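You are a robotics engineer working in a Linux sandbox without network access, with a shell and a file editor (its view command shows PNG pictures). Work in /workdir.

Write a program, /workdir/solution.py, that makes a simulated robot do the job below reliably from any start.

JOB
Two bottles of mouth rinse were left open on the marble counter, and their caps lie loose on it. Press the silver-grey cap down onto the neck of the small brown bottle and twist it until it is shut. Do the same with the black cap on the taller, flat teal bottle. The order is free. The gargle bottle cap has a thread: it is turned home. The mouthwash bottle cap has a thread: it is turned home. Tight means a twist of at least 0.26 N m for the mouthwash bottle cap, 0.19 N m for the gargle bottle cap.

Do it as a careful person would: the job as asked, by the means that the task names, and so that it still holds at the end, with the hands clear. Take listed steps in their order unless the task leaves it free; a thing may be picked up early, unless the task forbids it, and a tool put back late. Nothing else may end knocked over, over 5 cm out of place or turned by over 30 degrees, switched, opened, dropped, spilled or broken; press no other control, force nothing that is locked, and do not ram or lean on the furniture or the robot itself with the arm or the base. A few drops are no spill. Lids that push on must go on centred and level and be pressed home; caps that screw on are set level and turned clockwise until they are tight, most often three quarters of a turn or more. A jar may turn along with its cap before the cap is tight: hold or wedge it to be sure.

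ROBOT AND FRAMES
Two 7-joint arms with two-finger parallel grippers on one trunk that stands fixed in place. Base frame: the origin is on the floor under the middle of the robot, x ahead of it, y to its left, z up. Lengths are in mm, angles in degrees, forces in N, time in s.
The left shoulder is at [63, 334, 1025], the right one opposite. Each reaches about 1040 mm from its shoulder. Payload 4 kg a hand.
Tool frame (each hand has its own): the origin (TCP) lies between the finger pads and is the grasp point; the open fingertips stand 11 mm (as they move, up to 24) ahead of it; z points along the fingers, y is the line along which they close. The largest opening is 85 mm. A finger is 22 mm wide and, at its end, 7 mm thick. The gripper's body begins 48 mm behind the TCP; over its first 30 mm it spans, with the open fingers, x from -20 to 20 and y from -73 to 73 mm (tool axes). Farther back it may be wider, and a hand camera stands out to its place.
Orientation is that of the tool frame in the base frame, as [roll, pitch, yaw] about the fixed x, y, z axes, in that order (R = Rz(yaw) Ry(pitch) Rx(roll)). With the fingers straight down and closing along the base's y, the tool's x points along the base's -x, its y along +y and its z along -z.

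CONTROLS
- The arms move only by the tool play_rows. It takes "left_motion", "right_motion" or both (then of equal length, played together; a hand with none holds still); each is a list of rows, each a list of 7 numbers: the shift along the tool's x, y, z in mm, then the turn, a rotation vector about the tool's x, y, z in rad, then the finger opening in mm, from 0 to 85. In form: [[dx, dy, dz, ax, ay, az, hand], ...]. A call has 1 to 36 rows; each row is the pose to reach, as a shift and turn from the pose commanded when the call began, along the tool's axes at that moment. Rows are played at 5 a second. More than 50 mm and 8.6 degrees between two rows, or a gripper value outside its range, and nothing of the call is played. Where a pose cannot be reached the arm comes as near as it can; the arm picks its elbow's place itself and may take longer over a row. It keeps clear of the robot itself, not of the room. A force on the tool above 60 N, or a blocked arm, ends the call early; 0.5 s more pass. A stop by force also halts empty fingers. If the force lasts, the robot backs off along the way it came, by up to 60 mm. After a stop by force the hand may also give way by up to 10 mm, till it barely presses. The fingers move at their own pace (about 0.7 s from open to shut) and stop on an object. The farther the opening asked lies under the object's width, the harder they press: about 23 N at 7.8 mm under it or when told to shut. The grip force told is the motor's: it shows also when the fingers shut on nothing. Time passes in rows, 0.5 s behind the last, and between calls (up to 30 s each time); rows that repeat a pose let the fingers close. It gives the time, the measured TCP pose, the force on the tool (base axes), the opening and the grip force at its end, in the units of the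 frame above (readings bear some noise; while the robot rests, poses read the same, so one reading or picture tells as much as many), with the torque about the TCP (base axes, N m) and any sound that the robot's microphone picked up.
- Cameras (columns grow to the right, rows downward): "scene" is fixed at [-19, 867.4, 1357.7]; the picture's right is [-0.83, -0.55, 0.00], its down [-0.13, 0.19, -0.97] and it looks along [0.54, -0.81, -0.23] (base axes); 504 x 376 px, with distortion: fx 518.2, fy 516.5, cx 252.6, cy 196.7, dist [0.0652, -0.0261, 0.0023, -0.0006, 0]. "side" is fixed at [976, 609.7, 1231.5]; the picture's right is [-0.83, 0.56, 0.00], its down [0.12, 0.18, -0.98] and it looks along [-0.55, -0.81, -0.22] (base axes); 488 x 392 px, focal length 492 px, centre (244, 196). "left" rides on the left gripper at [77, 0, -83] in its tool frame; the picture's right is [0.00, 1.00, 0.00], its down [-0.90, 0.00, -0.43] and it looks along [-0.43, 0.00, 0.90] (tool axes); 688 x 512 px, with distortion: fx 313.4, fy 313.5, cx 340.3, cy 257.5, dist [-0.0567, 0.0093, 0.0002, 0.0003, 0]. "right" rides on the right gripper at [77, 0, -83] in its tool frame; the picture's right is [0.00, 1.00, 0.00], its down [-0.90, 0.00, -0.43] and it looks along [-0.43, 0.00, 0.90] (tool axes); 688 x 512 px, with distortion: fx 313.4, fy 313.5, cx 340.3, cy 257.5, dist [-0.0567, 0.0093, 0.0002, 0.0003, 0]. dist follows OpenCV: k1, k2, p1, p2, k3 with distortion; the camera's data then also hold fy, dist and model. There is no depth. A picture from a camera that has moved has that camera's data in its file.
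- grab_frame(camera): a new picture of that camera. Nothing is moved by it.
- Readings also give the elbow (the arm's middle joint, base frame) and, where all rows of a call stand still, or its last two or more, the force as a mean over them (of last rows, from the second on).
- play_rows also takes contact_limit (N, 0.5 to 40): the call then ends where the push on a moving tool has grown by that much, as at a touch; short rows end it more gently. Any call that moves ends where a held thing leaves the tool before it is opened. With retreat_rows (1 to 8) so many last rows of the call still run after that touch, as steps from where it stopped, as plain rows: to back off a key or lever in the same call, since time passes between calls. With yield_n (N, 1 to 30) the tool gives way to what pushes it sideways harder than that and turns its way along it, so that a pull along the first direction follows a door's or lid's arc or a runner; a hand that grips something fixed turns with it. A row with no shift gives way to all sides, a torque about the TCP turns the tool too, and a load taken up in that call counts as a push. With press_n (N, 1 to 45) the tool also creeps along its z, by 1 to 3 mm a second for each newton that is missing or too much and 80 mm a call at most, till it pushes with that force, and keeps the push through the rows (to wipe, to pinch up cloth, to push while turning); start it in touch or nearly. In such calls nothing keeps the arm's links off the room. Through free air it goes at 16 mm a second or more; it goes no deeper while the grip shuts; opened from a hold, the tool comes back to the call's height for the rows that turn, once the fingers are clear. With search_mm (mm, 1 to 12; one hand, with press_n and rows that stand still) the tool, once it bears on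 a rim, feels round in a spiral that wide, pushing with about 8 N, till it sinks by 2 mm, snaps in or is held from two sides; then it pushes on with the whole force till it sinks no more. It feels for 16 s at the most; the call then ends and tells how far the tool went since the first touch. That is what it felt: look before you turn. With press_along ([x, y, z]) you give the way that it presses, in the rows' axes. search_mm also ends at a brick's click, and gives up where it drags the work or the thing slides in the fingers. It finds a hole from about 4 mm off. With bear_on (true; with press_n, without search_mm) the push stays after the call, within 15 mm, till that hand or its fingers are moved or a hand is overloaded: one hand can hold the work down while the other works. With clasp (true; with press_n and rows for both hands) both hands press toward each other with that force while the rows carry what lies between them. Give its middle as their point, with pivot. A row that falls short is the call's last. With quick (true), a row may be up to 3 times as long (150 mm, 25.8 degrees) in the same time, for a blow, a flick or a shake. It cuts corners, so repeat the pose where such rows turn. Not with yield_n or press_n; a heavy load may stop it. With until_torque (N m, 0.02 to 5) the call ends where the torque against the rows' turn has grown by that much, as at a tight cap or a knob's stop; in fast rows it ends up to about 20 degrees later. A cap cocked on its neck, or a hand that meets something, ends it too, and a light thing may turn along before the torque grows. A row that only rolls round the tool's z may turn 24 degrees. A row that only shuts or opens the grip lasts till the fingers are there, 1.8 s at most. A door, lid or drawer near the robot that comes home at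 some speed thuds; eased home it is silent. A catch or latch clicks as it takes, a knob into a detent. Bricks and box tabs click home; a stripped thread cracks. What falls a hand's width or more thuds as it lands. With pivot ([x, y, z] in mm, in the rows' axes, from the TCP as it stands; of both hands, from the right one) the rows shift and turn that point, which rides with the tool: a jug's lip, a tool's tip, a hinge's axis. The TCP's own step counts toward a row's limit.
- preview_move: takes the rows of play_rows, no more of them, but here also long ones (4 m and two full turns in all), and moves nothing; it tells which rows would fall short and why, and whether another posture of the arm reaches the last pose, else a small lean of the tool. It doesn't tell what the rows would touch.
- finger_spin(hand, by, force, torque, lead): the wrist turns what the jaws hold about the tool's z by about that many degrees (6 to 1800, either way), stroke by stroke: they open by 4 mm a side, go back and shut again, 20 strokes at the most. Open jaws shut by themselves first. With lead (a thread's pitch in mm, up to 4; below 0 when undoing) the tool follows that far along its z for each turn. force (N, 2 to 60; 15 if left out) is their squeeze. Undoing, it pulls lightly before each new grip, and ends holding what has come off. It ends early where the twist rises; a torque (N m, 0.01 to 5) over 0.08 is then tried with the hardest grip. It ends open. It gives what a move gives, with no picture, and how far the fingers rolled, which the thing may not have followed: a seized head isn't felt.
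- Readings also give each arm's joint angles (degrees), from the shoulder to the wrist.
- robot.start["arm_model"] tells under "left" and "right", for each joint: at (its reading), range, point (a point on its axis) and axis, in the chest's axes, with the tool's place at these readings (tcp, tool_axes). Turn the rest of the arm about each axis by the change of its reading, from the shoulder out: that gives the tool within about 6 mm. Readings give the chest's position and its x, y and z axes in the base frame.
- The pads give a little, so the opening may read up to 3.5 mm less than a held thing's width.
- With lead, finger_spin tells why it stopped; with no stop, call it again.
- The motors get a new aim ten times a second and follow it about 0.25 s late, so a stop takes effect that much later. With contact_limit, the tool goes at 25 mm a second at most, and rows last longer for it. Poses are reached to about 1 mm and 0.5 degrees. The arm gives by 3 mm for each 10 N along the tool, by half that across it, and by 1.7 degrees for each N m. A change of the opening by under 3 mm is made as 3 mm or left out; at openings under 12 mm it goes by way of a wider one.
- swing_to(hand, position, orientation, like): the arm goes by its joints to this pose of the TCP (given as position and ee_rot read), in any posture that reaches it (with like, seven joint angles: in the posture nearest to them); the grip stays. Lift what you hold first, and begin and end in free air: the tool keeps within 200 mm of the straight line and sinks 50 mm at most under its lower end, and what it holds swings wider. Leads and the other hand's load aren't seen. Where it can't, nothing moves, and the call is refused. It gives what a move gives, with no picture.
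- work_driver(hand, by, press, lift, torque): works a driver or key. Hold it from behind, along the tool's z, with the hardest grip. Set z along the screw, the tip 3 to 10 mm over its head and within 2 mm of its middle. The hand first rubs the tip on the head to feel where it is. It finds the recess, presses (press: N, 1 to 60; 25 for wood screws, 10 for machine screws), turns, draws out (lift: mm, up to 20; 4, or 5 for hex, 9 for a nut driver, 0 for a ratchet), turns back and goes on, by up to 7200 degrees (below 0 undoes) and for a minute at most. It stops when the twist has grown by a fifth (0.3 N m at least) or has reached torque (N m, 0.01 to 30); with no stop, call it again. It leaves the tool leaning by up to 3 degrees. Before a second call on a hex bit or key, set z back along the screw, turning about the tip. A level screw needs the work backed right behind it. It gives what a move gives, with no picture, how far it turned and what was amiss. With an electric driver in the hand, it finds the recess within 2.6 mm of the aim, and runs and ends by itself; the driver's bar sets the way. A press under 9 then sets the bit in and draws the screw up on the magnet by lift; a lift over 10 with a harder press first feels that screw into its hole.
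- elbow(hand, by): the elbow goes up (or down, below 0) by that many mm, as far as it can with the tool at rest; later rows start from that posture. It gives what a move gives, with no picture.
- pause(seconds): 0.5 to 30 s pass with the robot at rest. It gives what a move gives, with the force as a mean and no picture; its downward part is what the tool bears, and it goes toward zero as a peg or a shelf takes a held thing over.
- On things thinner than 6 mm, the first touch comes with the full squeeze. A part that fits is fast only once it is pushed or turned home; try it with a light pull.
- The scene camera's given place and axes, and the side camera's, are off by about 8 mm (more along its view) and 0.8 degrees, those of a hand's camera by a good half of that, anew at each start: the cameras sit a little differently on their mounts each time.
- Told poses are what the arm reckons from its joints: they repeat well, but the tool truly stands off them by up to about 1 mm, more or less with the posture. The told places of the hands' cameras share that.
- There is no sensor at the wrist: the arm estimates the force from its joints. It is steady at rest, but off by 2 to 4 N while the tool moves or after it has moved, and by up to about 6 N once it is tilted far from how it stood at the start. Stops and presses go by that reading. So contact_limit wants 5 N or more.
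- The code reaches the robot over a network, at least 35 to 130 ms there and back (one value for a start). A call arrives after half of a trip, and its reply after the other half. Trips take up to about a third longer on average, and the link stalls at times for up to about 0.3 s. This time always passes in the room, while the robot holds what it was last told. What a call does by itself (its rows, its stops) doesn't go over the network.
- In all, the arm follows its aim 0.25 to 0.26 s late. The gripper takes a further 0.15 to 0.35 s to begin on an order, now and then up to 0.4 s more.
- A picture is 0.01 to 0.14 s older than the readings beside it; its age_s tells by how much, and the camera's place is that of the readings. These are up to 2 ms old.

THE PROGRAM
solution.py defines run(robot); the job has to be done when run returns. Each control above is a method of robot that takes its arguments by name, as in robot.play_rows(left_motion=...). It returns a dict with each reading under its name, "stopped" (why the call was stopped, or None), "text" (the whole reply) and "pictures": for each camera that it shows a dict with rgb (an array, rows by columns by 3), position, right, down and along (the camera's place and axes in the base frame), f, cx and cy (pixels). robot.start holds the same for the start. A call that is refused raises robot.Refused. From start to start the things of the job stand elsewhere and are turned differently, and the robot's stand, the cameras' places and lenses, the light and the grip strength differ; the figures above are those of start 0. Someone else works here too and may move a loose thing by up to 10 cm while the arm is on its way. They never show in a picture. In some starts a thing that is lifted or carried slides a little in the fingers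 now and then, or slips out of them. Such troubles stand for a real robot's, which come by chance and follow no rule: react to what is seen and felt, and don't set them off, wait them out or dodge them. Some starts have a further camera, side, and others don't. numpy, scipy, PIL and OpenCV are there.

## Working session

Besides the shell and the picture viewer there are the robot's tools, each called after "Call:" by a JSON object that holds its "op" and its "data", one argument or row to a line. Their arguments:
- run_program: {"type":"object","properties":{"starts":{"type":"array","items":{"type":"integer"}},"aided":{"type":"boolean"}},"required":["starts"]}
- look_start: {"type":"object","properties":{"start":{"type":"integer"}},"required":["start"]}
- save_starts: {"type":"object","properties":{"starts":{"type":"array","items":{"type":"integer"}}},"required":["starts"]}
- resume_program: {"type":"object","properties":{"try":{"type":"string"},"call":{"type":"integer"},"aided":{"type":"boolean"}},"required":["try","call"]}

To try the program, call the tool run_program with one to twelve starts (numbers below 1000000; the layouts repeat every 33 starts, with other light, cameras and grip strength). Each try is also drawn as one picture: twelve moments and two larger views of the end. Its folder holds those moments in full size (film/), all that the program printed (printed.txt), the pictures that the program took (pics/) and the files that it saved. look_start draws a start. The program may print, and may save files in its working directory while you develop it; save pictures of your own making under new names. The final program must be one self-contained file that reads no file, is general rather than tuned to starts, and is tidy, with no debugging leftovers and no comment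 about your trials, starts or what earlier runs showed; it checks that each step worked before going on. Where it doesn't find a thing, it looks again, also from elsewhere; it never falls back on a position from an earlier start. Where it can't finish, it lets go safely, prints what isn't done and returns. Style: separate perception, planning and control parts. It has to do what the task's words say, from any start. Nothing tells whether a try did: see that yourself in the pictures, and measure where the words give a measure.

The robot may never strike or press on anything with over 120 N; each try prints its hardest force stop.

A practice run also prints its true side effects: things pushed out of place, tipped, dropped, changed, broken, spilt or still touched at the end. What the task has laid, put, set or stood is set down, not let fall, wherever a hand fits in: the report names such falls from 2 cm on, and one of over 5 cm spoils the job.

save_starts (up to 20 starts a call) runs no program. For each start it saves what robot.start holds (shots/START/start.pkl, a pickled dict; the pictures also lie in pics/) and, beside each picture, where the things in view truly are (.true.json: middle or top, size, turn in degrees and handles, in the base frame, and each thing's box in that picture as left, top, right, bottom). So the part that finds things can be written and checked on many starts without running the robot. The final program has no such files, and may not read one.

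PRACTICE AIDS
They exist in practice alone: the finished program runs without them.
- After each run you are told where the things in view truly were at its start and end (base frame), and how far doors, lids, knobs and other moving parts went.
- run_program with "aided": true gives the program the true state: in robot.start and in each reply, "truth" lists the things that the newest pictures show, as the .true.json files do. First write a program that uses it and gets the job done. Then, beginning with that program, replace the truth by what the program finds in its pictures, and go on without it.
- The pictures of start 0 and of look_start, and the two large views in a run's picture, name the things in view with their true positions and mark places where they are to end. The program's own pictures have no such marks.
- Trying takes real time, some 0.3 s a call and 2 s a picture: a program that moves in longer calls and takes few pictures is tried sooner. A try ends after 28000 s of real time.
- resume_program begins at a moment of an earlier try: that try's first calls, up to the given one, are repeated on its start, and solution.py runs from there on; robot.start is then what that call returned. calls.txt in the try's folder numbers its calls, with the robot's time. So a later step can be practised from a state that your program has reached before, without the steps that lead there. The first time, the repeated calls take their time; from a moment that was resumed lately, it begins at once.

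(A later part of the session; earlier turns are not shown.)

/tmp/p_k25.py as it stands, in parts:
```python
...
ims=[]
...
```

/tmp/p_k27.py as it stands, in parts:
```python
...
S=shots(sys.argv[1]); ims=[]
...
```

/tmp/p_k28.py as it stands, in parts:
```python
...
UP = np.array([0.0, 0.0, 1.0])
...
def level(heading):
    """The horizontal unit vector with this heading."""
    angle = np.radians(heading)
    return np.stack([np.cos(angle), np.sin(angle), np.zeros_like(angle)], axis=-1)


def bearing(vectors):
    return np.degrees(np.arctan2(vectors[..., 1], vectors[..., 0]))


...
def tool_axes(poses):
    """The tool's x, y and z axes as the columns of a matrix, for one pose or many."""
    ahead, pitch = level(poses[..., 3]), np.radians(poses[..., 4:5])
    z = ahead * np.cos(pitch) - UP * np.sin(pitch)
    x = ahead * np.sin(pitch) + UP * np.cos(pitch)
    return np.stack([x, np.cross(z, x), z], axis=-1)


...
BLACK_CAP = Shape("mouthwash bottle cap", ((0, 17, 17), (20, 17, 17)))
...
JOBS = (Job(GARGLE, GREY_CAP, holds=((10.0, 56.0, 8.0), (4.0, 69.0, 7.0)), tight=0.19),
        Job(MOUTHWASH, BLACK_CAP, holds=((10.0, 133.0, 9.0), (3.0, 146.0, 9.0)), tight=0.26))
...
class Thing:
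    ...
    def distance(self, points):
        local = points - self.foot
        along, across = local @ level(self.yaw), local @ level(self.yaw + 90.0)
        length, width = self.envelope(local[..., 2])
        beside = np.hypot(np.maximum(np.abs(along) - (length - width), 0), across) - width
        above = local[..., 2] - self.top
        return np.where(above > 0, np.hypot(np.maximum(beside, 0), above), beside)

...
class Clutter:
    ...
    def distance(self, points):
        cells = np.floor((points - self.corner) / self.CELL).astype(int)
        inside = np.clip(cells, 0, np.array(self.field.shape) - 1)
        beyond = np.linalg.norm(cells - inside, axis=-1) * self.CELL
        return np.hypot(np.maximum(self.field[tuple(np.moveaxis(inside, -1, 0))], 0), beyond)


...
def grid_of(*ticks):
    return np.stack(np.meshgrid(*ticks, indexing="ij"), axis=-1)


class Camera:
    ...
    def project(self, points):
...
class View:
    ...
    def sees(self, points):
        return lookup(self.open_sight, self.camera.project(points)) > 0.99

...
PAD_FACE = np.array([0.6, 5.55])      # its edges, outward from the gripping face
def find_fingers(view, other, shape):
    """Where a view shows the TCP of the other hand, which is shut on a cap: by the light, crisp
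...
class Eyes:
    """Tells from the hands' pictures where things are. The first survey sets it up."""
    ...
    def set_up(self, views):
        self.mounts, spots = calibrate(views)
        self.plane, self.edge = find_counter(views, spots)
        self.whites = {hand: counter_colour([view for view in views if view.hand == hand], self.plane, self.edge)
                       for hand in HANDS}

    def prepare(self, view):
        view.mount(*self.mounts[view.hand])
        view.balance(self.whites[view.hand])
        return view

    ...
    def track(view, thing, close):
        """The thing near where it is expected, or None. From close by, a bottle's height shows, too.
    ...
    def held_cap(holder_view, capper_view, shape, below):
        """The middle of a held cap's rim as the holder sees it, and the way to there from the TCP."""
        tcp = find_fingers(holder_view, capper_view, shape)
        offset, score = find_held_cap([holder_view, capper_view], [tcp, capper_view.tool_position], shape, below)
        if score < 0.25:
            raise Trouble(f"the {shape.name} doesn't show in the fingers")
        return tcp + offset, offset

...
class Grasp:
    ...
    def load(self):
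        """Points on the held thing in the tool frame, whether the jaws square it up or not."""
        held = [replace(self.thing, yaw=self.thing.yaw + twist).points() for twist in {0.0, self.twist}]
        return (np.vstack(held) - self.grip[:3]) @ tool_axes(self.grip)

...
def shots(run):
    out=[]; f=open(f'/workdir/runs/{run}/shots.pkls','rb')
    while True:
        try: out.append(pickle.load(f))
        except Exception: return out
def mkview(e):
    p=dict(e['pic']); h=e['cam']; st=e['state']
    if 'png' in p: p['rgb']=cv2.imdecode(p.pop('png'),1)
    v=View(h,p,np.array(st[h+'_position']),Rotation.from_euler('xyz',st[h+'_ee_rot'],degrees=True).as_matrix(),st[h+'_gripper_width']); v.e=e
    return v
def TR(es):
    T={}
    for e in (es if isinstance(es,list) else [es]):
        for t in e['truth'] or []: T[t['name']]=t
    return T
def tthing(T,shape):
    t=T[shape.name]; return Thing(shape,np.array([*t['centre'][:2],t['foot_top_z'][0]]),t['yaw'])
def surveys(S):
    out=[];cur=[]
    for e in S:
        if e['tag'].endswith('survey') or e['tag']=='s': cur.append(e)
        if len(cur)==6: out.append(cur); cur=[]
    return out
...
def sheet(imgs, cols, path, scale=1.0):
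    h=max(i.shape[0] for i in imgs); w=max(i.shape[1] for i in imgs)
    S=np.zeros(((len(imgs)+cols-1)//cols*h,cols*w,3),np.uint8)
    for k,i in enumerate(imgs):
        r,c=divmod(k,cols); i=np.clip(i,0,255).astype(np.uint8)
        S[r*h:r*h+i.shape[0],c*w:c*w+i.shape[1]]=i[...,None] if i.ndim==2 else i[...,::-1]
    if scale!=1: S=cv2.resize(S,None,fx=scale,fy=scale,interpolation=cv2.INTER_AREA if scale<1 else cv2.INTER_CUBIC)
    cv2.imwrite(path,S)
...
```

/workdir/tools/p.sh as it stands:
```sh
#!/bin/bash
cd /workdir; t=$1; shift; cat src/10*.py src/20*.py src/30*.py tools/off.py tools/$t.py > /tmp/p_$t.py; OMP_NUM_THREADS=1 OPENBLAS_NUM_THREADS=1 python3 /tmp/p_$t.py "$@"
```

```bash
cd /workdir; cat tools/dev.py 2>/dev/null | head -120; cat tools/sum.sh
```

```text
# ---------------- development wrapper (never part of the final program) ----------------
import pickle, traceback
np.set_printoptions(precision=1, suppress=True, linewidth=200)
class _Spy:
    def __init__(s, robot):
        s._r = robot; s.start = robot.start; s.Refused = robot.Refused; s.truth = {}; s.n = 0; s.st = dict(robot.start)
        s.log = open('log.txt', 'w'); s.shots = open('shots.pkls', 'wb'); s._note(robot.start)
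    def _note(s, r):
        for t in r.get('truth') or []: s.truth[t['name']] = t
    def __getattr__(s, name):
        def f(**kw):
            import inspect
            s.n += 1
            if s.n > 1500: raise SystemExit('too many calls')
            where = '/'.join(fr.function for fr in inspect.stack(0)[1:12][::-1] if fr.function not in ('call', 'play', 'steer', 'work', 'run', 'step', 'picture', 'look', '<module>', 'move', 'f', 'advance', 'main', 'follow') and fr.function[0] != '_')
            try: r = getattr(s._r, name)(**kw)
            except Exception as e:
                print(s.n, where, name, 'EXC', e, file=s.log, flush=True); raise
            s._note(r); s.st.update(r)
            if name == 'grab_frame':
                h = kw['camera']; p = dict(r['pictures'][h]); p['png'] = cv2.imencode('.png', p.pop('rgb'))[1]
                pickle.dump(dict(n=s.n, cam=h, tag=where, pic=p, truth=r.get('truth'), state={k: v for k, v in s.st.items() if k not in ('pictures', 'truth', 'text', 'arm_model')}), s.shots); s.shots.flush()
                tt = [f"{t['name'][:1]}{'C' if 'cap' in t['name'] else ''}{t['centre']}y{t.get('yaw')}t{t.get('tilt')}".replace('.0', '').replace(' ', '') for t in r.get('truth') or [] if t['name'].startswith(('gargle b', 'mouthwash'))]
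                print(s.n, where, 'PIC', h, *tt, file=s.log, flush=True)
            elif name != 'pause':
                h = kw.get('hand') or ('left' if 'left_motion' in kw else 'right'); st = s.st
                ex = [l for l in r['text'].split('\n') if not l.startswith(('left_', 'right_', 'chest', 'time')) and 'joints allow' not in l]
                o = {k: v for k, v in kw.items() if k in ('press_n', 'contact_limit', 'until_torque')}
                print(s.n, f"{st['time']:.0f}s", where, h[0], o or '', 'p', np.array(st[h + '_position']), 'F', np.array(st[h + '_force']), 'Mz', st[h + '_moment'][2], st[OTHER[h] + '_moment'][2], 'oy', round(float(bearing(Rotation.from_euler('xyz', st[OTHER[h] + '_ee_rot'], degrees=True).as_matrix()[:, 1])), 1), 'w', st[h + '_gripper_width'], 'j', np.round(st[h + '_joint angles']).astype(int), ex or '', file=s.log, flush=True)
            return r
        return f
_run = run
def run(robot):
    global SPY
    SPY = _Spy(robot)
    import builtins
    _p = builtins.print
    def pr(*a, **k):
        _p(*a, **k)
        if 'file' not in k: _p('>>>', *a, file=SPY.log, flush=True)
    globals()['print'] = pr
    def wrapf(name):
        g = getattr(Eyes, name)
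        def w(*a, **k):
            r = g(*a, **k)
            if name == 'track':
                th = a[1]; t = SPY.truth.get(th.shape.name)
                d = lambda x: (x.foot - [*t['centre'][:2], t['foot_top_z'][0]]) if t else ''
                print('    track', th.shape.name, 'None' if r is None else f"moved {r.foot - th.foot} {r.yaw - th.yaw:.1f} err {d(r)} e {edge_scores(a[0], r, np.zeros((1, 3)), 0.2)[0]:.2f} c {colour_support([a[0]], r):.2f}", file=SPY.log)
            elif name == 'survey':
                print('    world', round(r.top, 1), r.edge, *[f"{t.shape.name[:1]}{'C' if t.shape in CAPS else '+' * bool(t.capped)}{t.foot[:2]}{t.yaw:.0f}" for t in r.things.values()], file=SPY.log)
            else: print('   ', name, r, file=SPY.log)
            return r
        setattr(Eyes, name, w if name == 'survey' else staticmethod(w))
    for n in ('track', 'held_cap', 'survey'): wrapf(n)
    _run(SPY)
#!/bin/bash
# short account of runs: sum.sh 020
cd /workdir
for d in runs/$1_start*; do echo "== $d $(tail -1 $d/calls.txt)"; grep -n '>>>' $d/log.txt | cut -c1-170; grep ' PIC ' $d/log.txt | head -6 | tr ' ' '\n' | grep -E '^(g|m)\[' | sort -u | head -2 | tr '\n' ' '; echo -n ' -> ';  grep ' PIC ' $d/log.txt | tail -6 | tr ' ' '\n' | grep -E '^(g|m)C?\[' | sort -u | tr '\n' ' '; echo; done
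```

```bash
cd /workdir; grep -n -E 'centre|held_cap|>>>' runs/030_start82/log.txt | cut -c1-220 | tail -60; cat > tools/k28.py <<'E'
run=sys.argv[1]; S=shots(run); E=Eyes(); E.set_up([mkview(e) for e in surveys(S)[0]]); ims=[]
for n in eval(sys.argv[2]):
    i=next(i for i,e in enumerate(S) if e['n']==n); a,b=[E.prepare(mkview(S[k])) for k in (i,i+1)]
    tcp=find_fingers(a,b,BLACK_CAP); print(n,tcp-b.tool_position, b.opening, a.camera.project(b.tool_position[None]))
    im=cv2.resize(a.rgb,None,fx=2,fy=2,interpolation=cv2.INTER_CUBIC); im=np.clip(im*1.5,0,255).astype(np.uint8)
    facing = np.sign((a.camera.position - b.tool_position) @ b.tool_axes[:, 0])
    sides = (b.opening / 2 + PAD_FACE[:, None]) * (1, -1)
    lines = grid_of([11 * facing], sides.ravel(), np.arange(4.0, 19.0))[0].reshape(-1, 3)@b.tool_axes.T
    for c,col in ((b.tool_position,(0,255,0)),(tcp,(255,0,0))):
        for p in a.camera.project(lines+c): cv2.circle(im,tuple(np.round(p*2+.5).astype(int)),1,col,-1)
    ims.append(im[:500,300:1100])
sheet(ims,2,'/workdir/view/a.png')
E
tools/p.sh k28 030_start82 '[253,258]'
```

```text
75:81 set_on/centre PIC right g[626,39,904]y-75t0 m[760,-146,945]y-86t0 gC[626,40,991]y180t0 mC[650,-220,860]y180t0
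76:83 set_on/centre PIC left g[626,39,904]y-75t0 m[760,-146,945]y-86t0 gC[626,40,991]y180t0 mC[650,-220,860]y180t0
77:    held_cap (array([625.2,  39.7, 980.5]), array([  0.4,   0.3, -25.7]))
113:>>> the gargle bottle cap is tight: it has borne a twist of 0.40 N m
237:253 set_on/centre PIC left g[750,12,904]y-78t0 m[628,-121,945]y-10t0 mC[627,-119,1074]y-150t0 gC[750,12,968]y-41t0
238:255 set_on/centre PIC right g[750,12,904]y-78t0 m[628,-121,945]y-10t0 mC[628,-119,1074]y-150t0 gC[750,12,968]y-41t0
239:    held_cap (array([ 624.4, -123.8, 1064.6]), array([  0.3,  -0. , -25. ]))
240:256 464s set_on/centre r {'contact_limit': 14.0} p [ 631.7 -115.3 1087.7] F [-0.5 -1.2  0. ] Mz -0.1 0.08 oy -99.4 w 34.1 j [ 17  48 -18  26  14 107 -34] 
241:258 set_on/centre PIC left g[750,12,904]y-78t0 m[628,-121,945]y-10t0 mC[631,-115,1073]y-150t0 gC[750,12,968]y-41t0
242:260 set_on/centre PIC right g[750,12,904]y-78t0 m[628,-121,945]y-10t0 mC[631,-115,1073]y-150t0 gC[750,12,968]y-41t0
243:    held_cap (array([ 627.2, -119.9, 1062.4]), array([ -0.2,   0. , -25.7]))
304:>>> the mouthwash bottle cap turns freely; setting it on anew
305:322 set_on/centre PIC left g[750,12,904]y-78t0 m[628,-121,945]y-10t0 mC[628,-120,1074]y120t0 gC[750,12,968]y-41t0
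306:324 set_on/centre PIC right g[750,12,904]y-78t0 m[628,-121,945]y-10t0 mC[628,-120,1074]y120t0 gC[750,12,968]y-41t0
307:    held_cap (array([ 624.9, -124.2, 1064. ]), array([  0.9,  -0.1, -25.2]))
308:325 558s set_on/centre r {'contact_limit': 14.0} p [ 632.9 -115.3 1088.4] F [-0.4 -0.7  0.5] Mz -0.17 0.07 oy -99.4 w 33.1 j [ 18  47 -11  27   9 106 -32] 
309:327 set_on/centre PIC left g[750,12,904]y-78t0 m[628,-120,945]y-10t0 mC[633,-115,1073]y120t1 gC[750,12,968]y-41t0
310:329 set_on/centre PIC right g[750,12,904]y-78t0 m[628,-120,945]y-10t0 mC[633,-115,1073]y120t1 gC[750,12,968]y-41t0
311:    held_cap (array([ 629.1, -119.8, 1062.7]), array([  0.5,  -0.1, -25.9]))
372:>>> the mouthwash bottle cap turns freely; setting it on anew
373:391 set_on/centre PIC left g[750,12,904]y-78t0 m[628,-120,945]y-10t0 mC[627,-119,1074]y28t1 gC[750,12,968]y-41t0
374:393 set_on/centre PIC right g[750,12,904]y-78t0 m[628,-120,945]y-10t0 mC[627,-119,1074]y28t1 gC[750,12,968]y-41t0
375:    held_cap (array([ 623.3, -124. , 1064.1]), array([ -0.1,   0. , -24.6]))
376:394 651s set_on/centre r {'contact_limit': 14.0} p [ 630.1 -115.  1087.8] F [ 0.2 -0.5  0.6] Mz -0.1 0.2 oy -99.4 w 34.1 j [ 19  47  -7  28   6 106 -32] 
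377:396 set_on/centre PIC left g[750,12,904]y-78t0 m[628,-120,945]y-10t0 mC[629,-115,1073]y28t1 gC[750,12,968]y-41t0
378:398 set_on/centre PIC right g[750,12,904]y-78t0 m[628,-120,945]y-10t0 mC[629,-115,1073]y28t1 gC[750,12,968]y-41t0
379:    held_cap (array([ 625.6, -119.4, 1063.2]), array([ -0.2,   0. , -24.9]))
438:>>> the mouthwash bottle cap doesn't get tight; letting go and looking again
572:>>> the mouthwash bottle cap is tight: it has borne a twist of 0.47 N m
253 [-4.2 -4.2  0. ] 34.1 [[ 353.12 -186.45]]
258 [-4.2 -4.2  0. ] 34.1 [[ 322.55 -160.03]]
```

```bash
cd /workdir; sed -n 175,240p runs/030_start82/log.txt | cut -c1-200
```

```text
187 343s survey l  p [ 660.2  289.6 1150.3] F [-2.5  0.2 -1. ] Mz 0.15 -0.05 oy -109.9 w 85.2 j [-45  46 -76  61  16  73  47] 
189 survey PIC left g[750,12,904]y-78t0 m[730,-150,945]y-10t0 gC[750,12,968]y-41t0
190 348s survey/swing l  p [ 439.6  469.9 1199.9] F [-2.4 -1.4  2.3] Mz -0.27 0.04 oy -109.9 w 85.2 j [-20 -15   1 104   0  51   0] 
191 351s survey r  p [ 541.  -150.4 1135.7] F [-0.8 -3.1 -1.3] Mz 0.26 -0.31 oy -69.9 w 85.2 j [-17   0 -45 111  34  25 -44] 
193 survey PIC right g[750,12,904]y-78t0 m[730,-150,945]y-10t0 mC[650,-220,860]y180t0 gC[750,12,968]y-41t0
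194 354s survey r  p [ 639.9 -109.9 1149.7] F [-1.3 -1.7  0.3] Mz 0.09 -0.35 oy -69.9 w 85.2 j [  6  31 -41  57  36  78 -40] 
196 survey PIC right g[750,12,904]y-78t0 m[730,-150,945]y-10t0 gC[750,12,968]y-41t0 mC[650,-220,860]y180t0
197 358s survey r  p [ 660.2 -290.3 1149.1] F [-0.7 -0.5  0. ] Mz -0.16 -0.26 oy -69.9 w 85.2 j [-45  46 -76  61  16  72  47] 
199 survey PIC right g[750,12,904]y-78t0 m[730,-150,945]y-10t0 mC[650,-220,860]y180t0 gC[750,12,968]y-41t0
200 364s survey/swing r  p [ 439.9 -469.5 1199.5] F [ 1.2 -0.8 -0.5] Mz -0.06 -0.21 oy -69.9 w 85.2 j [-20 -15   1 104   0  51   1] 
    world 849.4 570.0 g+[750.7  13.4]0 m[ 730.3 -149.7]-12 mC[ 651.2 -220.5]0
201 378s hold_at_station/take/approach/swing l  p [ 619.4  270.  1169.6] F [-3.9 -1.6  0.1] Mz 0.13 -0.07 oy -109.8 w 85.2 j [ -7   6  -3 129  31 -38 -21] 
202 379s hold_at_station/take/approach/set_fingers l  p [ 619.5  270.2 1169.7] F [-3.8 -1.4  0. ] Mz 0.13 -0.08 oy -109.8 w 85.2 j [ -7   6  -3 129  31 -38 -21] 
203 382s hold_at_station/take/approach l  p [ 639.6 -131.7 1139.3] F [-4.4 -2.5  0.6] Mz 0.36 0.0 oy -109.8 w 85.2 j [ 64  34  14  92 -71 -40  47] 
205 hold_at_station/take/approach PIC left g[750,12,904]y-78t0 m[730,-150,945]y-10t0 gC[750,12,968]y-41t0 mC[650,-220,860]y180t0
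    track mouthwash bottle moved [1.  0.5 0. ] 1.0 err [ 1.3  0.8 -0.6] e 0.62 c 0.60
206 386s hold_at_station/take/approach l {'contact_limit': 14.0} p [ 639.1 -131.6 1106.8] F [-3.7 -2.5  1.1] Mz 0.32 0.0 oy -109.8 w 85.2 j [ 64  36  14  94 -66 -42  40] 
208 hold_at_station/take/approach PIC left g[750,12,904]y-78t0 m[730,-150,945]y-10t0 gC[750,12,968]y-41t0 mC[650,-220,860]y180t0
    track mouthwash bottle moved [0.8 0.6 0. ] 0.8 err [ 1.1  0.9 -0.6] e 0.62 c 0.66
209 389s hold_at_station/take/approach l {'contact_limit': 14.0} p [ 640.3 -130.4 1073.8] F [-4.2 -2.3  0.8] Mz 0.31 0.01 oy -109.8 w 85.2 j [ 63  40  13  96 -61 -45  33] 
211 hold_at_station/take/approach PIC left g[750,12,904]y-78t0 m[730,-150,945]y-10t0 gC[750,12,968]y-41t0 mC[650,-220,860]y180t0
    track mouthwash bottle moved [0.6 0.3 0. ] 0.3 err [ 0.9  0.7 -0.6] e 0.63 c 0.74
212 393s hold_at_station/take/approach l {'contact_limit': 14.0} p [ 640.  -130.8 1041.5] F [-3.9 -2.4  0.7] Mz 0.19 0.01 oy -109.8 w 85.2 j [ 63  43  13  97 -58 -47  28] 
214 hold_at_station/take/approach PIC left g[750,12,904]y-78t0 m[730,-150,945]y-10t0 gC[750,12,968]y-41t0 mC[650,-220,860]y180t0
    track mouthwash bottle moved [0.6 0.4 0. ] 0.8 err [ 0.9  0.7 -0.6] e 0.60 c 0.78
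215 396s hold_at_station/take/approach l {'contact_limit': 14.0} p [ 639.5 -131.1 1008.8] F [-3.5 -0.6  0.5] Mz -0.1 0.0 oy -109.8 w 85.2 j [ 62  46  12  98 -56 -49  24] 
217 hold_at_station/take/aim PIC left g[750,12,904]y-78t0 m[730,-150,945]y-10t0 mC[650,-220,860]y180t0 gC[750,12,968]y-41t0
    track mouthwash bottle moved [0.  0.5 0. ] 1.0 err [ 0.3  0.8 -0.6] e 0.61 c 0.79
218 400s hold_at_station/take l {'contact_limit': 14.0} p [ 680.6 -138.8  995.9] F [-4.  -1.5  0.7] Mz 0.17 -0.02 oy -109.8 w 85.2 j [ 60  51  13  91 -57 -46  26] 
220 hold_at_station/take/aim PIC left g[750,12,904]y-78t0 m[730,-150,945]y-10t0 mC[650,-220,860]y180t0 gC[750,12,968]y-41t0
    track mouthwash bottle moved [0.2 0.2 0. ] 0.0 err [ 0.4  1.  -0.6] e 0.60 c 0.80
221 405s hold_at_station/take l {'contact_limit': 14.0} p [ 722.7 -146.8  985. ] F [-3.6 -1.4  1.5] Mz 0.03 -0.03 oy -109.8 w 85.2 j [ 57  55  14  83 -56 -43  27] 
223 hold_at_station/take/aim PIC left g[750,12,904]y-78t0 m[730,-150,945]y-10t0 mC[650,-220,860]y180t0 gC[750,12,968]y-41t0
    track mouthwash bottle moved [ 0.  -0.2  0.3] 0.0 err [ 0.4  0.8 -0.2] e 0.59 c 0.68
224 411s hold_at_station/take/close_on/grip/set_fingers l  p [ 721.7 -147.4  984.9] F [-3.8 -1.4  1.5] Mz 0.01 -0.03 oy -109.8 w 42.0 j [ 57  55  14  83 -56 -43  27] 
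225 412s hold_at_station/bring/carry l  p [ 721.8 -147.2 1008.4] F [-5.4 -3.1 -1.9] Mz 0.3 -0.01 oy -109.8 w 42.0 j [ 57  52  14  83 -59 -41  30] 
226 415s hold_at_station/bring/carry l  p [ 619.4 -119.1 1009.2] F [-3.3 -2.3 -2.9] Mz 0.23 -0.04 oy -109.8 w 42.0 j [ 65  45  12 102 -58 -52  23] 
227 418s hold_at_station/bring/set_down l {'contact_limit': 10.0} p [ 619.8 -117.6  985. ] F [-4.6 -2.8 -1.4] Mz 0.24 -0.03 oy -109.8 w 42.0 j [ 64  48  12 102 -56 -54  20] 
228 419s hold_at_station/bring/set_down/set_fingers l  p [ 619.7 -118.5  985.1] F [-3.8 -2.6  1.2] Mz 0.19 -0.07 oy -109.8 w 51.2 j [ 64  48  12 102 -56 -54  20] 
229 420s hold_at_station/bring/set_down l  p [ 619.5 -118.5  983.5] F [-4.2 -2.7  0.6] Mz 0.22 -0.04 oy -109.8 w 51.2 j [ 64  48  12 102 -57 -53  20] 
231 hold_at_station/aim PIC left g[750,12,904]y-78t0 m[628,-121,945]y-10t0 mC[650,-220,860]y180t0 gC[750,12,968]y-41t0
    track mouthwash bottle moved [0.  0.8 0.2] 0.7 err [ 0.1  1.1 -0.1] e 0.62 c 0.67
232 426s hold_at_station/close_on l  p [ 619.7 -118.1  983.8] F [-3.4 -2.2  0.5] Mz 0.18 -0.05 oy -109.8 w 51.2 j [ 65  48  12 101 -58 -53  21] 
233 427s hold_at_station/close_on/grip/set_fingers l  p [ 619.5 -118.4  983.7] F [-2.9 -2.8  0.4] Mz 0.15 -0.04 oy -109.8 w 41.6 j [ 65  48  12 101 -58 -53  21] 
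235 hold_at_station/aim PIC left g[750,12,904]y-78t0 m[628,-121,945]y-10t0 mC[650,-220,860]y180t0 gC[750,12,968]y-41t0
    track mouthwash bottle moved [-0.2  0.2 -0.2] -0.5 err [-0.1  1.4 -0.3] e 0.64 c 0.71
236 433s fetch/take/approach/swing r  p [ 499.8 -319.4 1180. ] F [ 0.2 -2.5  0.6] Mz 0.09 0.1 oy -99.3 w 85.2 j [-11 -10 -10 103  -2  46   0] 
237 434s fetch/take/approach/set_fingers r  p [ 500.2 -319.6 1179.8] F [-0.3 -2.7  0.1] Mz 0.09 0.09 oy -99.4 w 62.4 j [-11 -10 -10 104  -2  46   1] 
238 437s fetch/take/approach r  p [ 650.9 -220.  1069.5] F [-1.1 -2.1  1.1] Mz -0.15 0.12 oy -99.4 w 62.4 j [  6  45 -16  36  11 100 -54] 
239 444s fetch/take/approach r {'contact_limit': 14.0} p [ 651.7 -221.1  920.8] F [ 0.3 -1.6  1.8] Mz 0.19 0.13 oy -99.4 w 62.4 j [  4  46 -15  61  11  74 -56] 
241 fetch/take/aim PIC right g[750,12,904]y-78t0 m[628,-121,945]y-10t0 mC[650,-220,860]y180t0 gC[750,12,968]y-41t0
    track mouthwash bottle cap moved [-1.2 -0.2  0. ] 0.0 err [ 0.  -0.7 -0.3] e 0.61 c 0.70
242 447s fetch/take r {'contact_limit': 14.0} p [ 651.1 -220.5  897.6] F [ 0.6 -0.7  1.1] Mz 0.02 0.14 oy -99.4 w 62.4 j [  4  48 -14  63  11  71 -56] 
244 fetch/take/aim PIC right g[750,12,904]y-78t0 m[628,-121,945]y-10t0 mC[650,-220,860]y180t0 gC[750,12,968]y-41t0
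    track mouthwash bottle cap moved [0.2 0.2 0. ] 0.0 err [ 0.2 -0.5 -0.3] e 0.63 c 0.75
245 450s fetch/take r {'contact_limit': 14.0} p [ 650.7 -221.   875.6] F [ 0.6 -0.7  1. ] Mz 0.13 0.21 oy -99.4 w 62.4 j [  4  49 -14  65  12  68 -57] 
247 fetch/take/aim PIC right g[750,12,904]y-78t0 m[628,-121,945]y-10t0 mC[650,-220,860]y180t0 gC[750,12,968]y-41t0
    track mouthwash bottle cap moved [ 0.2 -0.2  0. ] 0.0 err [ 0.5 -0.8 -0.3] e 0.62 c 0.77
248 452s fetch/take/close_on/grip/set_fingers r  p [ 650.7 -221.   875.8] F [ 0.4 -0.8  1.1] Mz 0.12 0.21 oy -99.4 w 34.1 j [  4  49 -14  65  12  68 -57] 
249 454s fetch/carry r  p [ 649.6 -219.8  889.8] F [-0.3 -1.3 -0.7] Mz -0.25 0.13 oy -99.4 w 34.1 j [  4  48 -14  64  11  70 -56] 
250 458s fetch/carry r  p [ 662.2 -181.5 1088.7] F [-0.2 -0.7 -0.3] Mz -0.24 0.01 oy -99.4 w 34.1 j [ 11  50 -14  21  11 109 -56] 
251 461s fetch/carry r  p [ 628.3 -119.2 1089.7] F [ 0.7 -2.2 -0.5] Mz -0.17 0.07 oy -99.4 w 34.1 j [ 16  47 -18  28  13 106 -34] 
253 set_on/centre PIC left g[750,12,904]y-78t0 m[628,-121,945]y-10t0 mC[627,-119,1074]y-150t0 gC[750,12,968]y-41t0
255 set_on/centre PIC right g[750,12,904]y-78t0 m[628,-121,945]y-10t0 mC[628,-119,1074]y-150t0 gC[750,12,968]y-41t0
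    held_cap (array([ 624.4, -123.8, 1064.6]), array([  0.3,  -0. , -25. ]))
256 464s set_on/centre r {'contact_limit': 14.0} p [ 631.7 -115.3 1087.7] F [-0.5 -1.2  0. ] Mz -0.1 0.08 oy -99.4 w 34.1 j [ 17  48 -18  26  14 107 -34] 
```

View /workdir/view/a.png

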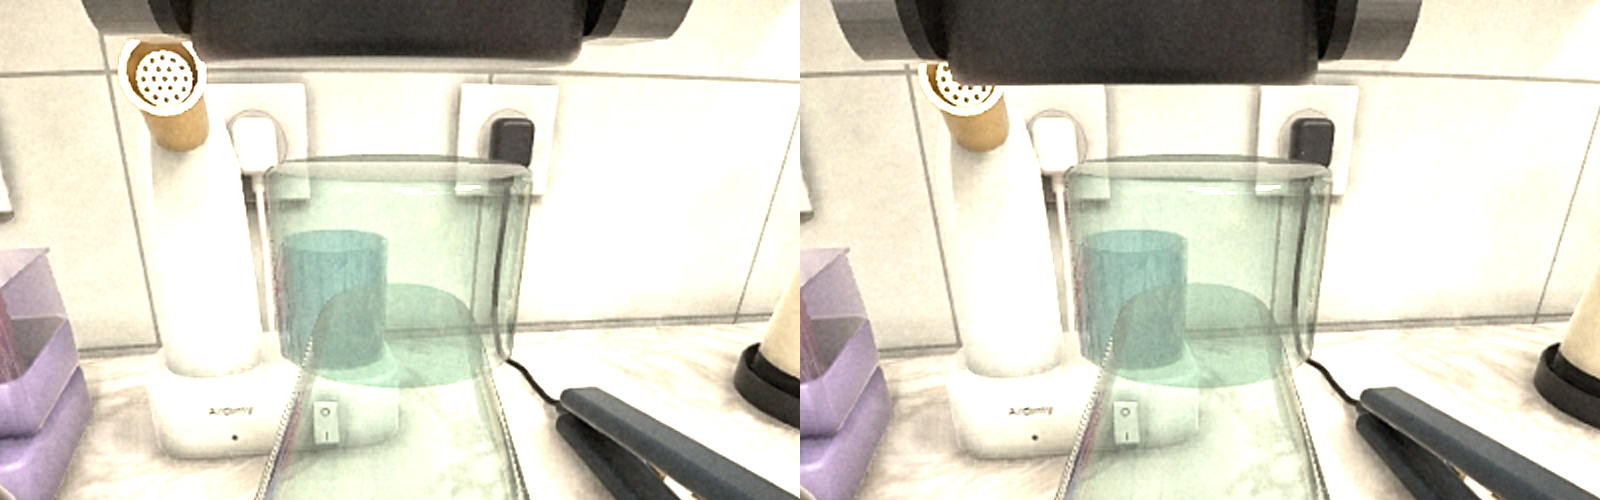

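```bash
cd /workdir; ls runs | tr '\n' ' '; cat > tools/k29.py <<'E'
# cache: calibration + centring pictures of every aided run
out={}
for run in sorted(os.listdir('/workdir/runs')):
    if run[:3] not in sys.argv[1].split(',') or not os.path.exists(f'/workdir/runs/{run}/shots.pkls'): continue
    S=shots(run)
    try:
        E=Eyes(); E.set_up([mkview(e) for e in surveys(S)[0]])
    except Exception as ex: print(run,ex); continue
    items=[]; last=None
    for i,e in enumerate(S):
        if e['tag'].endswith('hold_at_station/aim'): last=e
        if e['tag'].endswith('centre') and last and e['cam']==last['cam'] and e['truth']:
            T=TR([last,e,S[i+1]]); p=np.array(e['state'][e['cam']+'_position'])
            job=min([j for j in JOBS if j.bottle.name in T],key=lambda j:tthing(T,j.bottle).distance(p))
            tb=tthing(TR(last),job.bottle)
            seen=E.track(E.prepare(mkview(last)),tb,True)
            if seen is None: print(run,e['n'],'no track'); continue
            items.append((e,S[i+1],JOBS.index(job),seen.foot,tb.foot,T))
    out[run]=((E.mounts,E.whites,E.plane,E.edge),items); print(run,len(items),flush=True)
pickle.dump(out,open(f'/tmp/centre_{sys.argv[2]}.pkl','wb'))
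E
(tools/p.sh k29 020,021,023,025 a > /tmp/k29a.txt 2>&1 & tools/p.sh k29 030,024 b > /tmp/k29b.txt 2>&1; wait); cat /tmp/k29a.txt /tmp/k29b.txt | tr '\n' ';'
```

```text
002_start0 003_start0 004_start1 005_start1 006_start1 007_start1 008_start1 009_start1 010_start16 010_start18 010_start2 010_start5 011_start1 012_start0 012_start3 012_start4 012_start5 012_start6 012_start7 012_start8 012_start9 013_start0 013_start8 014_start0 015_start0 016_start0 017_start0 018_start0 019_start0 019_start13 019_start4 019_start8 020_start0 020_start4 020_start8 021_start13 021_start15 021_start17 021_start2 021_start6 022_start34 022_start36 022_start38 022_start40 022_start42 022_start43 022_start44 022_start45 022_start47 022_start49 022_start51 022_start52 023_start46 024_start34 024_start36 024_start38 024_start40 024_start42 024_start43 024_start44 024_start45 024_start47 024_start49 024_start51 024_start52 025_start33 025_start35 025_start36 025_start38 025_start40 025_start42 025_start44 025_start47 025_start51 025_start52 026_start36 027_start34 028_start34 029_start34 030_start66 030_start69 030_start71 030_start73 030_start76 030_start78 030_start80 030_start82 030_start83 030_start85 020_start0 4;020_start4 2;020_start8 2;021_start13 2;021_start15 3;021_start17 4;021_start2 3;021_start6 3;023_start46 2;025_start33 2;025_start35 3;025_start36 2;025_start38 3;025_start40 3;025_start42 2;025_start44 3;025_start47 4;025_start51 3;025_start52 2;024_start34 2;024_start36 0;024_start38 0;024_start40 0;024_start42 0;024_start43 2;024_start44 0;024_start45 2;024_start47 0;024_start49 2;024_start51 0;024_start52 0;030_start66 4;030_start69 2;030_start71 3;030_start73 2;030_start76 4;030_start78 4;030_start80 2;030_start82 7;030_start83 2;030_start85 3;
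```

```bash
cd /workdir; cat > tools/k30.py <<'E'
D={}
for k in 'ab': D.update(pickle.load(open(f'/tmp/centre_{k}.pkl','rb')))
rows=[]
for run,(cal,items) in D.items():
    E=Eyes(); E.mounts,E.whites,E.plane,E.edge=cal
    for e,e2,j,seen,tb,T in items:
        job=JOBS[j]; a,b=E.prepare(mkview(e)),E.prepare(mkview(e2))
        if job.cap.name not in T: continue
        cap=np.array(T[job.cap.name]['centre'])-10*UP
        if b.opening>40: continue
        try: rim,off=E.held_cap(a,b,job.cap,26.0)
        except Trouble as t: print(run,e['n'],t); continue
        facing = np.sign((a.camera.position - b.tool_position) @ b.tool_axes[:, 0])
        zs=np.arange(4.0,24.0); pts=np.array([[11*facing,b.opening/2+3,z] for z in zs])@b.tool_axes.T+b.tool_position
        vis=a.sees(pts); z0=zs[vis].min() if vis.any() else 99
        ax=np.array([level(bearing(a.tool_axes[:,2])),level(bearing(a.tool_axes[:,2])+90),UP])
        err=ax@((rim-seen)-(cap-tb)); told=ax@((b.tool_position+off-seen)-(cap-tb))
        rows.append((j,z0,*err,*told))
        if len(sys.argv)>1 or np.hypot(*err[:2])>1.5: print(run,e['n'],j,'from z',z0,'pitch',round(np.degrees(-np.arcsin(a.tool_axes[2,2]))),'fit',err,'told',told)
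R=np.array(rows)
for j in (0,1):
    r=R[R[:,0]==j]; print(j,len(r),'fit mean',r[:,2:5].mean(0),'sd',r[:,2:5].std(0),'max',np.hypot(r[:,2],r[:,3]).max(),'| told mean',r[:,5:8].mean(0),'sd',r[:,5:8].std(0),'max',np.hypot(r[:,5],r[:,6]).max())
E
tools/p.sh k30 v
```

```text
020_start0 335 1 from z 18.0 pitch 11 fit [-2.29 -0.57 -0.13] told [-0.53  0.22 -0.13]
020_start0 340 1 from z 18.0 pitch 11 fit [-0.65 -0.63 -0.46] told [-0.45 -0.3  -0.46]
020_start0 345 1 from z 18.0 pitch 11 fit [-0.68  0.27  0.04] told [-0.62  0.32  0.04]
020_start0 570 0 from z 13.0 pitch 10 fit [0.55 0.24 0.28] told [0.69 0.02 0.28]
020_start4 127 0 from z 6.0 pitch 10 fit [0.49 0.32 0.73] told [1.21 0.17 0.73]
020_start4 303 1 from z 9.0 pitch 10 fit [-0.48 -0.29  0.78] told [-0.09  0.02  0.78]
020_start8 125 0 from z 11.0 pitch 10 fit [0.12 0.06 0.7 ] told [0.6  0.39 0.7 ]
020_start8 302 1 from z 10.0 pitch 10 fit [0.57 0.24 0.57] told [1.03 0.03 0.57]
021_start13 81 0 from z 9.0 pitch 10 fit [ 1.43 -0.27  0.06] told [ 1.07 -0.57  0.06]
021_start13 486 1 from z 8.0 pitch 10 fit [ 0.76 -0.72  0.53] told [ 1.1  -1.02  0.53]
021_start15 80 0 from z 4.0 pitch 10 fit [ 0.59 -0.06  0.42] told [ 0.13 -0.43  0.42]
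021_start15 85 0 from z 4.0 pitch 10 fit [0.39 0.4  0.5 ] told [ 0.14 -0.07  0.5 ]
021_start15 222 1 from z 13.0 pitch 10 fit [-0.52 -0.71  0.41] told [-0.84 -0.66  0.41]
021_start17 139 0 from z 5.0 pitch 10 fit [ 0.43 -0.57 -0.13] told [-0.23 -1.95 -0.13]
021_start17 144 0 from z 4.0 pitch 10 fit [ 0.73 -0.72  0.3 ] told [ 0.16 -2.07  0.3 ]
021_start17 384 1 from z 6.0 pitch 10 fit [ 0.16 -0.25  0.55] told [0.74 0.96 0.55]
021_start17 389 1 from z 8.0 pitch 10 fit [ 0.52  0.34 -0.11] told [ 1.13  1.73 -0.11]
021_start2 81 0 from z 4.0 pitch 10 fit [0.21 0.1  0.72] told [0.47 0.58 0.72]
021_start2 207 1 from z 14.0 pitch 10 fit [-0.19 -1.23 -0.37] told [ 0.43 -1.17 -0.37]
021_start2 212 1 from z 13.0 pitch 10 fit [-0.45 -0.52 -0.29] told [ 0.21 -0.58 -0.29]
021_start6 81 0 from z 9.0 pitch 10 fit [0.06 0.03 0.45] told [ 0.28 -1.08  0.45]
021_start6 86 0 from z 8.0 pitch 10 fit [ 0.43 -0.06 -0.01] told [ 0.67 -1.11 -0.01]
021_start6 256 1 from z 12.0 pitch 10 fit [ 0.31 -0.61  0.16] told [-0.03  0.01  0.16]
023_start46 125 0 from z 14.0 pitch 10 fit [0.11 0.37 0.32] told [0.58 0.66 0.32]
023_start46 309 1 from z 14.0 pitch 11 fit [ 0.58 -0.23  0.53] told [0.4  0.41 0.53]
025_start33 81 0 from z 9.0 pitch 10 fit [ 1.27 -0.32 -0.1 ] told [ 1.21 -0.32 -0.1 ]
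025_start33 318 1 from z 13.0 pitch 10 fit [-0.9   0.39  0.39] told [-0.18 -0.18  0.39]
025_start35 82 0 from z 4.0 pitch 10 fit [1.01 0.71 0.68] told [0.91 1.14 0.68]
025_start35 205 1 from z 9.0 pitch 10 fit [ 0.46  0.57 -0.13] told [-0.16  0.13 -0.13]
025_start35 210 1 from z 7.0 pitch 10 fit [0.08 0.64 0.48] told [0.   0.19 0.48]
025_start36 91 0 from z 4.0 pitch 10 fit [ 1.09 -0.22  0.09] told [ 2.01 -0.03  0.09]
025_start36 461 1 from z 11.0 pitch 10 fit [0.33 0.89 0.  ] told [0.04 0.89 0.  ]
025_start38 164 0 from z 13.0 pitch 10 fit [ 0.8  -0.88 -0.44] told [ 0.79 -0.07 -0.44]
025_start38 405 1 from z 11.0 pitch 10 fit [0.83 0.22 0.89] told [0.12 0.9  0.89]
025_start38 410 1 from z 14.0 pitch 10 fit [ 0.32 -0.12  0.75] told [-0.51  0.39  0.75]
025_start40 211 1 from z 6.0 pitch 10 fit [-0.16 -0.48 -0.02] told [ 0.16 -0.67 -0.02]
025_start40 349 0 from z 4.0 pitch 10 fit [ 1.34 -0.65  0.75] told [ 1.51 -0.48  0.75]
025_start40 354 0 from z 4.0 pitch 10 fit [ 0.98 -0.48 -0.13] told [ 1.32 -0.48 -0.13]
025_start42 80 0 from z 7.0 pitch 10 fit [ 1.61 -0.64  0.73] told [ 1.99 -0.09  0.73]
025_start42 208 1 from z 7.0 pitch 10 fit [ 0.53 -0.01 -0.1 ] told [ 0.32 -0.36 -0.1 ]
025_start44 81 0 from z 7.0 pitch 10 fit [ 1.63 -0.42 -0.2 ] told [ 1.42  0.39 -0.2 ]
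025_start44 206 1 from z 13.0 pitch 10 fit [1.56 0.2  0.06] told [1.58 1.23 0.06]
025_start44 211 1 from z 12.0 pitch 10 fit [ 1.69  0.27 -0.08] told [ 1.6   1.28 -0.08]
025_start47 81 0 from z 5.0 pitch 10 fit [-0.3  -0.43  0.18] told [-1.35 -0.97  0.18]
025_start47 86 0 from z 4.0 pitch 10 fit [ 0.02 -0.2   0.9 ] told [-1.29 -0.73  0.9 ]
025_start47 332 1 from z 4.0 pitch 10 fit [-0.56  0.09  0.99] told [ 1.09 -0.97  0.99]
025_start47 337 1 from z 4.0 pitch 10 fit [-1.11  0.22  0.46] told [ 0.42 -0.84  0.46]
025_start51 80 0 from z 4.0 pitch 10 fit [0.03 0.31 0.41] told [0.09 0.6  0.41]
025_start51 262 1 from z 13.0 pitch 10 fit [0.59 0.04 0.78] told [0.49 0.13 0.78]
025_start51 267 1 from z 12.0 pitch 10 fit [0.18 0.07 0.58] told [0.27 0.16 0.58]
025_start52 83 0 from z 4.0 pitch 4 fit [ 1.42 -0.03  0.05] told [ 1.23 -0.12  0.05]
025_start52 277 1 from z 9.0 pitch 10 fit [-0.57 -0.1   0.35] told [-0.48  0.09  0.35]
024_start34 179 0 from z 4.0 pitch 4 fit [1.01 0.37 0.78] told [2.07 0.3  0.78]
024_start34 378 1 from z 5.0 pitch 10 fit [-1.2   0.6   0.48] told [-1.22  0.71  0.48]
024_start43 81 0 from z 4.0 pitch 10 fit [ 1.22 -0.26  0.28] told [ 0.34 -0.5   0.28]
024_start43 206 1 from z 6.0 pitch 10 fit [-1.37 -0.25  0.6 ] told [-0.73  0.16  0.6 ]
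024_start45 82 0 from z 17.0 pitch 10 fit [ 1.8   0.86 -0.65] told [ 1.21  1.13 -0.65]
024_start45 209 1 from z 8.0 pitch 10 fit [0.55 0.12 0.38] told [0.86 1.06 0.38]
024_start49 208 1 from z 7.0 pitch 10 fit [-0.29 -0.23  0.49] told [-0.29 -0.57  0.49]
024_start49 424 0 from z 4.0 pitch 4 fit [ 1.08 -0.17 -0.01] told [ 1.73 -0.31 -0.01]
030_start66 81 0 from z 4.0 pitch 10 fit [ 1.47 -1.18 -0.19] told [ 0.89 -0.48 -0.19]
030_start66 86 0 from z 4.0 pitch 10 fit [ 1.82 -1.3   0.82] told [ 1.29 -0.48  0.82]
030_start66 330 1 from z 7.0 pitch 9 fit [-0.18  2.9  -0.61] told [-0.8   3.88 -0.61]
030_start66 335 1 from z 7.0 pitch 9 fit [-0.11  3.12  0.12] told [-0.81  3.99  0.12]
030_start69 80 0 from z 13.0 pitch 11 fit [ 0.49  0.2  -0.27] told [ 0.89 -0.17 -0.27]
030_start69 207 1 from z 10.0 pitch 10 fit [0.29 0.38 0.61] told [ 0.39 -0.02  0.61]
030_start71 83 0 from z 4.0 pitch 10 fit [0.33 0.35 0.37] told [1.1  0.44 0.37]
030_start71 284 1 from z 15.0 pitch 10 fit [ 0.5   0.49 -0.24] told [-0.3  -1.21 -0.24]
030_start71 289 1 from z 17.0 pitch 10 fit [ 0.38 -0.   -0.24] told [-0.61 -1.7  -0.24]
030_start73 80 0 from z 4.0 pitch 10 fit [ 0.25 -0.3   0.45] told [ 0.21 -0.6   0.45]
030_start73 203 1 from z 10.0 pitch 10 fit [ 0.86 -0.33 -0.19] told [-0.1  -0.28 -0.19]
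030_start76 93 0 from z 4.0 pitch 10 fit [0.85 0.52 0.9 ] told [1.2 1.4 0.9]
030_start76 98 0 from z 4.0 pitch 10 fit [0.81 0.35 0.38] told [0.98 1.4  0.38]
030_start76 242 1 from z 9.0 pitch 10 fit [-0.28  0.33  0.33] told [ 0.27 -0.93  0.33]
030_start76 247 1 from z 9.0 pitch 10 fit [-0.17 -0.4  -0.25] told [ 0.38 -1.66 -0.25]
030_start78 81 0 from z 10.0 pitch 10 fit [ 0.63 -0.02  0.02] told [ 2.03 -1.56  0.02]
030_start78 86 0 from z 9.0 pitch 10 fit [1.33 0.04 0.11] told [ 2.99 -1.52  0.11]
030_start78 219 1 from z 8.0 pitch 10 fit [ 0.04 -0.31  0.81] told [-0.61 -1.5   0.81]
030_start78 224 1 from z 8.0 pitch 10 fit [0.99 0.13 0.57] told [ 0.25 -1.27  0.57]
030_start80 80 0 from z 7.0 pitch 10 fit [1.82 0.08 0.23] told [1.61 0.64 0.23]
030_start80 308 1 from z 13.0 pitch 10 fit [ 0.32  0.36 -0.23] told [-0.27  0.65 -0.23]
030_start82 81 0 from z 6.0 pitch 10 fit [-0.57 -0.35 -0.03] told [ 0.38 -0.22 -0.03]
030_start82 253 1 from z 22.0 pitch 10 fit [-2.57 -6.75  1.01] told [ 0.89 -1.92  1.01]
030_start82 258 1 from z 21.0 pitch 10 fit [-2.76 -6.8  -0.23] told [ 0.69 -1.97 -0.23]
030_start82 322 1 from z 22.0 pitch 10 fit [-2.14 -6.08  0.43] told [ 1.32 -1.25  0.43]
030_start82 327 1 from z 21.0 pitch 10 fit [-2.84 -6.74  0.08] told [ 0.62 -1.91  0.08]
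030_start82 391 1 from z 21.0 pitch 10 fit [-2.59 -6.9   0.51] told [ 0.87 -2.07  0.51]
030_start82 396 1 from z 21.0 pitch 10 fit [-2.4  -6.24  0.65] told [ 1.06 -1.41  0.65]
030_start83 184 0 from z 4.0 pitch 10 fit [ 0.39 -0.24  0.69] told [0.87 0.09 0.69]
030_start83 464 1 from z 11.0 pitch 10 fit [ 0.35  1.03 -0.21] told [ 0.94  0.74 -0.21]
030_start85 80 0 from z 4.0 pitch 4 fit [ 0.76  0.21 -0.01] told [ 1.11  0.01 -0.01]
030_start85 85 0 from z 4.0 pitch 4 fit [1.34 0.32 0.57] told [1.8  0.18 0.57]
030_start85 263 1 from z 5.0 pitch 10 fit [-0.56 -0.2   0.24] told [-0.09 -0.25  0.24]
0 42 fit mean [ 0.79 -0.09  0.28] sd [0.59 0.46 0.38] max 2.234364931040468 | told mean [ 0.91 -0.16  0.28] sd [0.82 0.8  0.38] max 3.3528877685294036
1 51 fit mean [-0.28 -0.66  0.25] sd [1.09 2.28 0.41] max 7.370582864203089 | told mean [ 0.2  -0.13  0.25] sd [0.67 1.24 0.41] max 4.071714333735448
```

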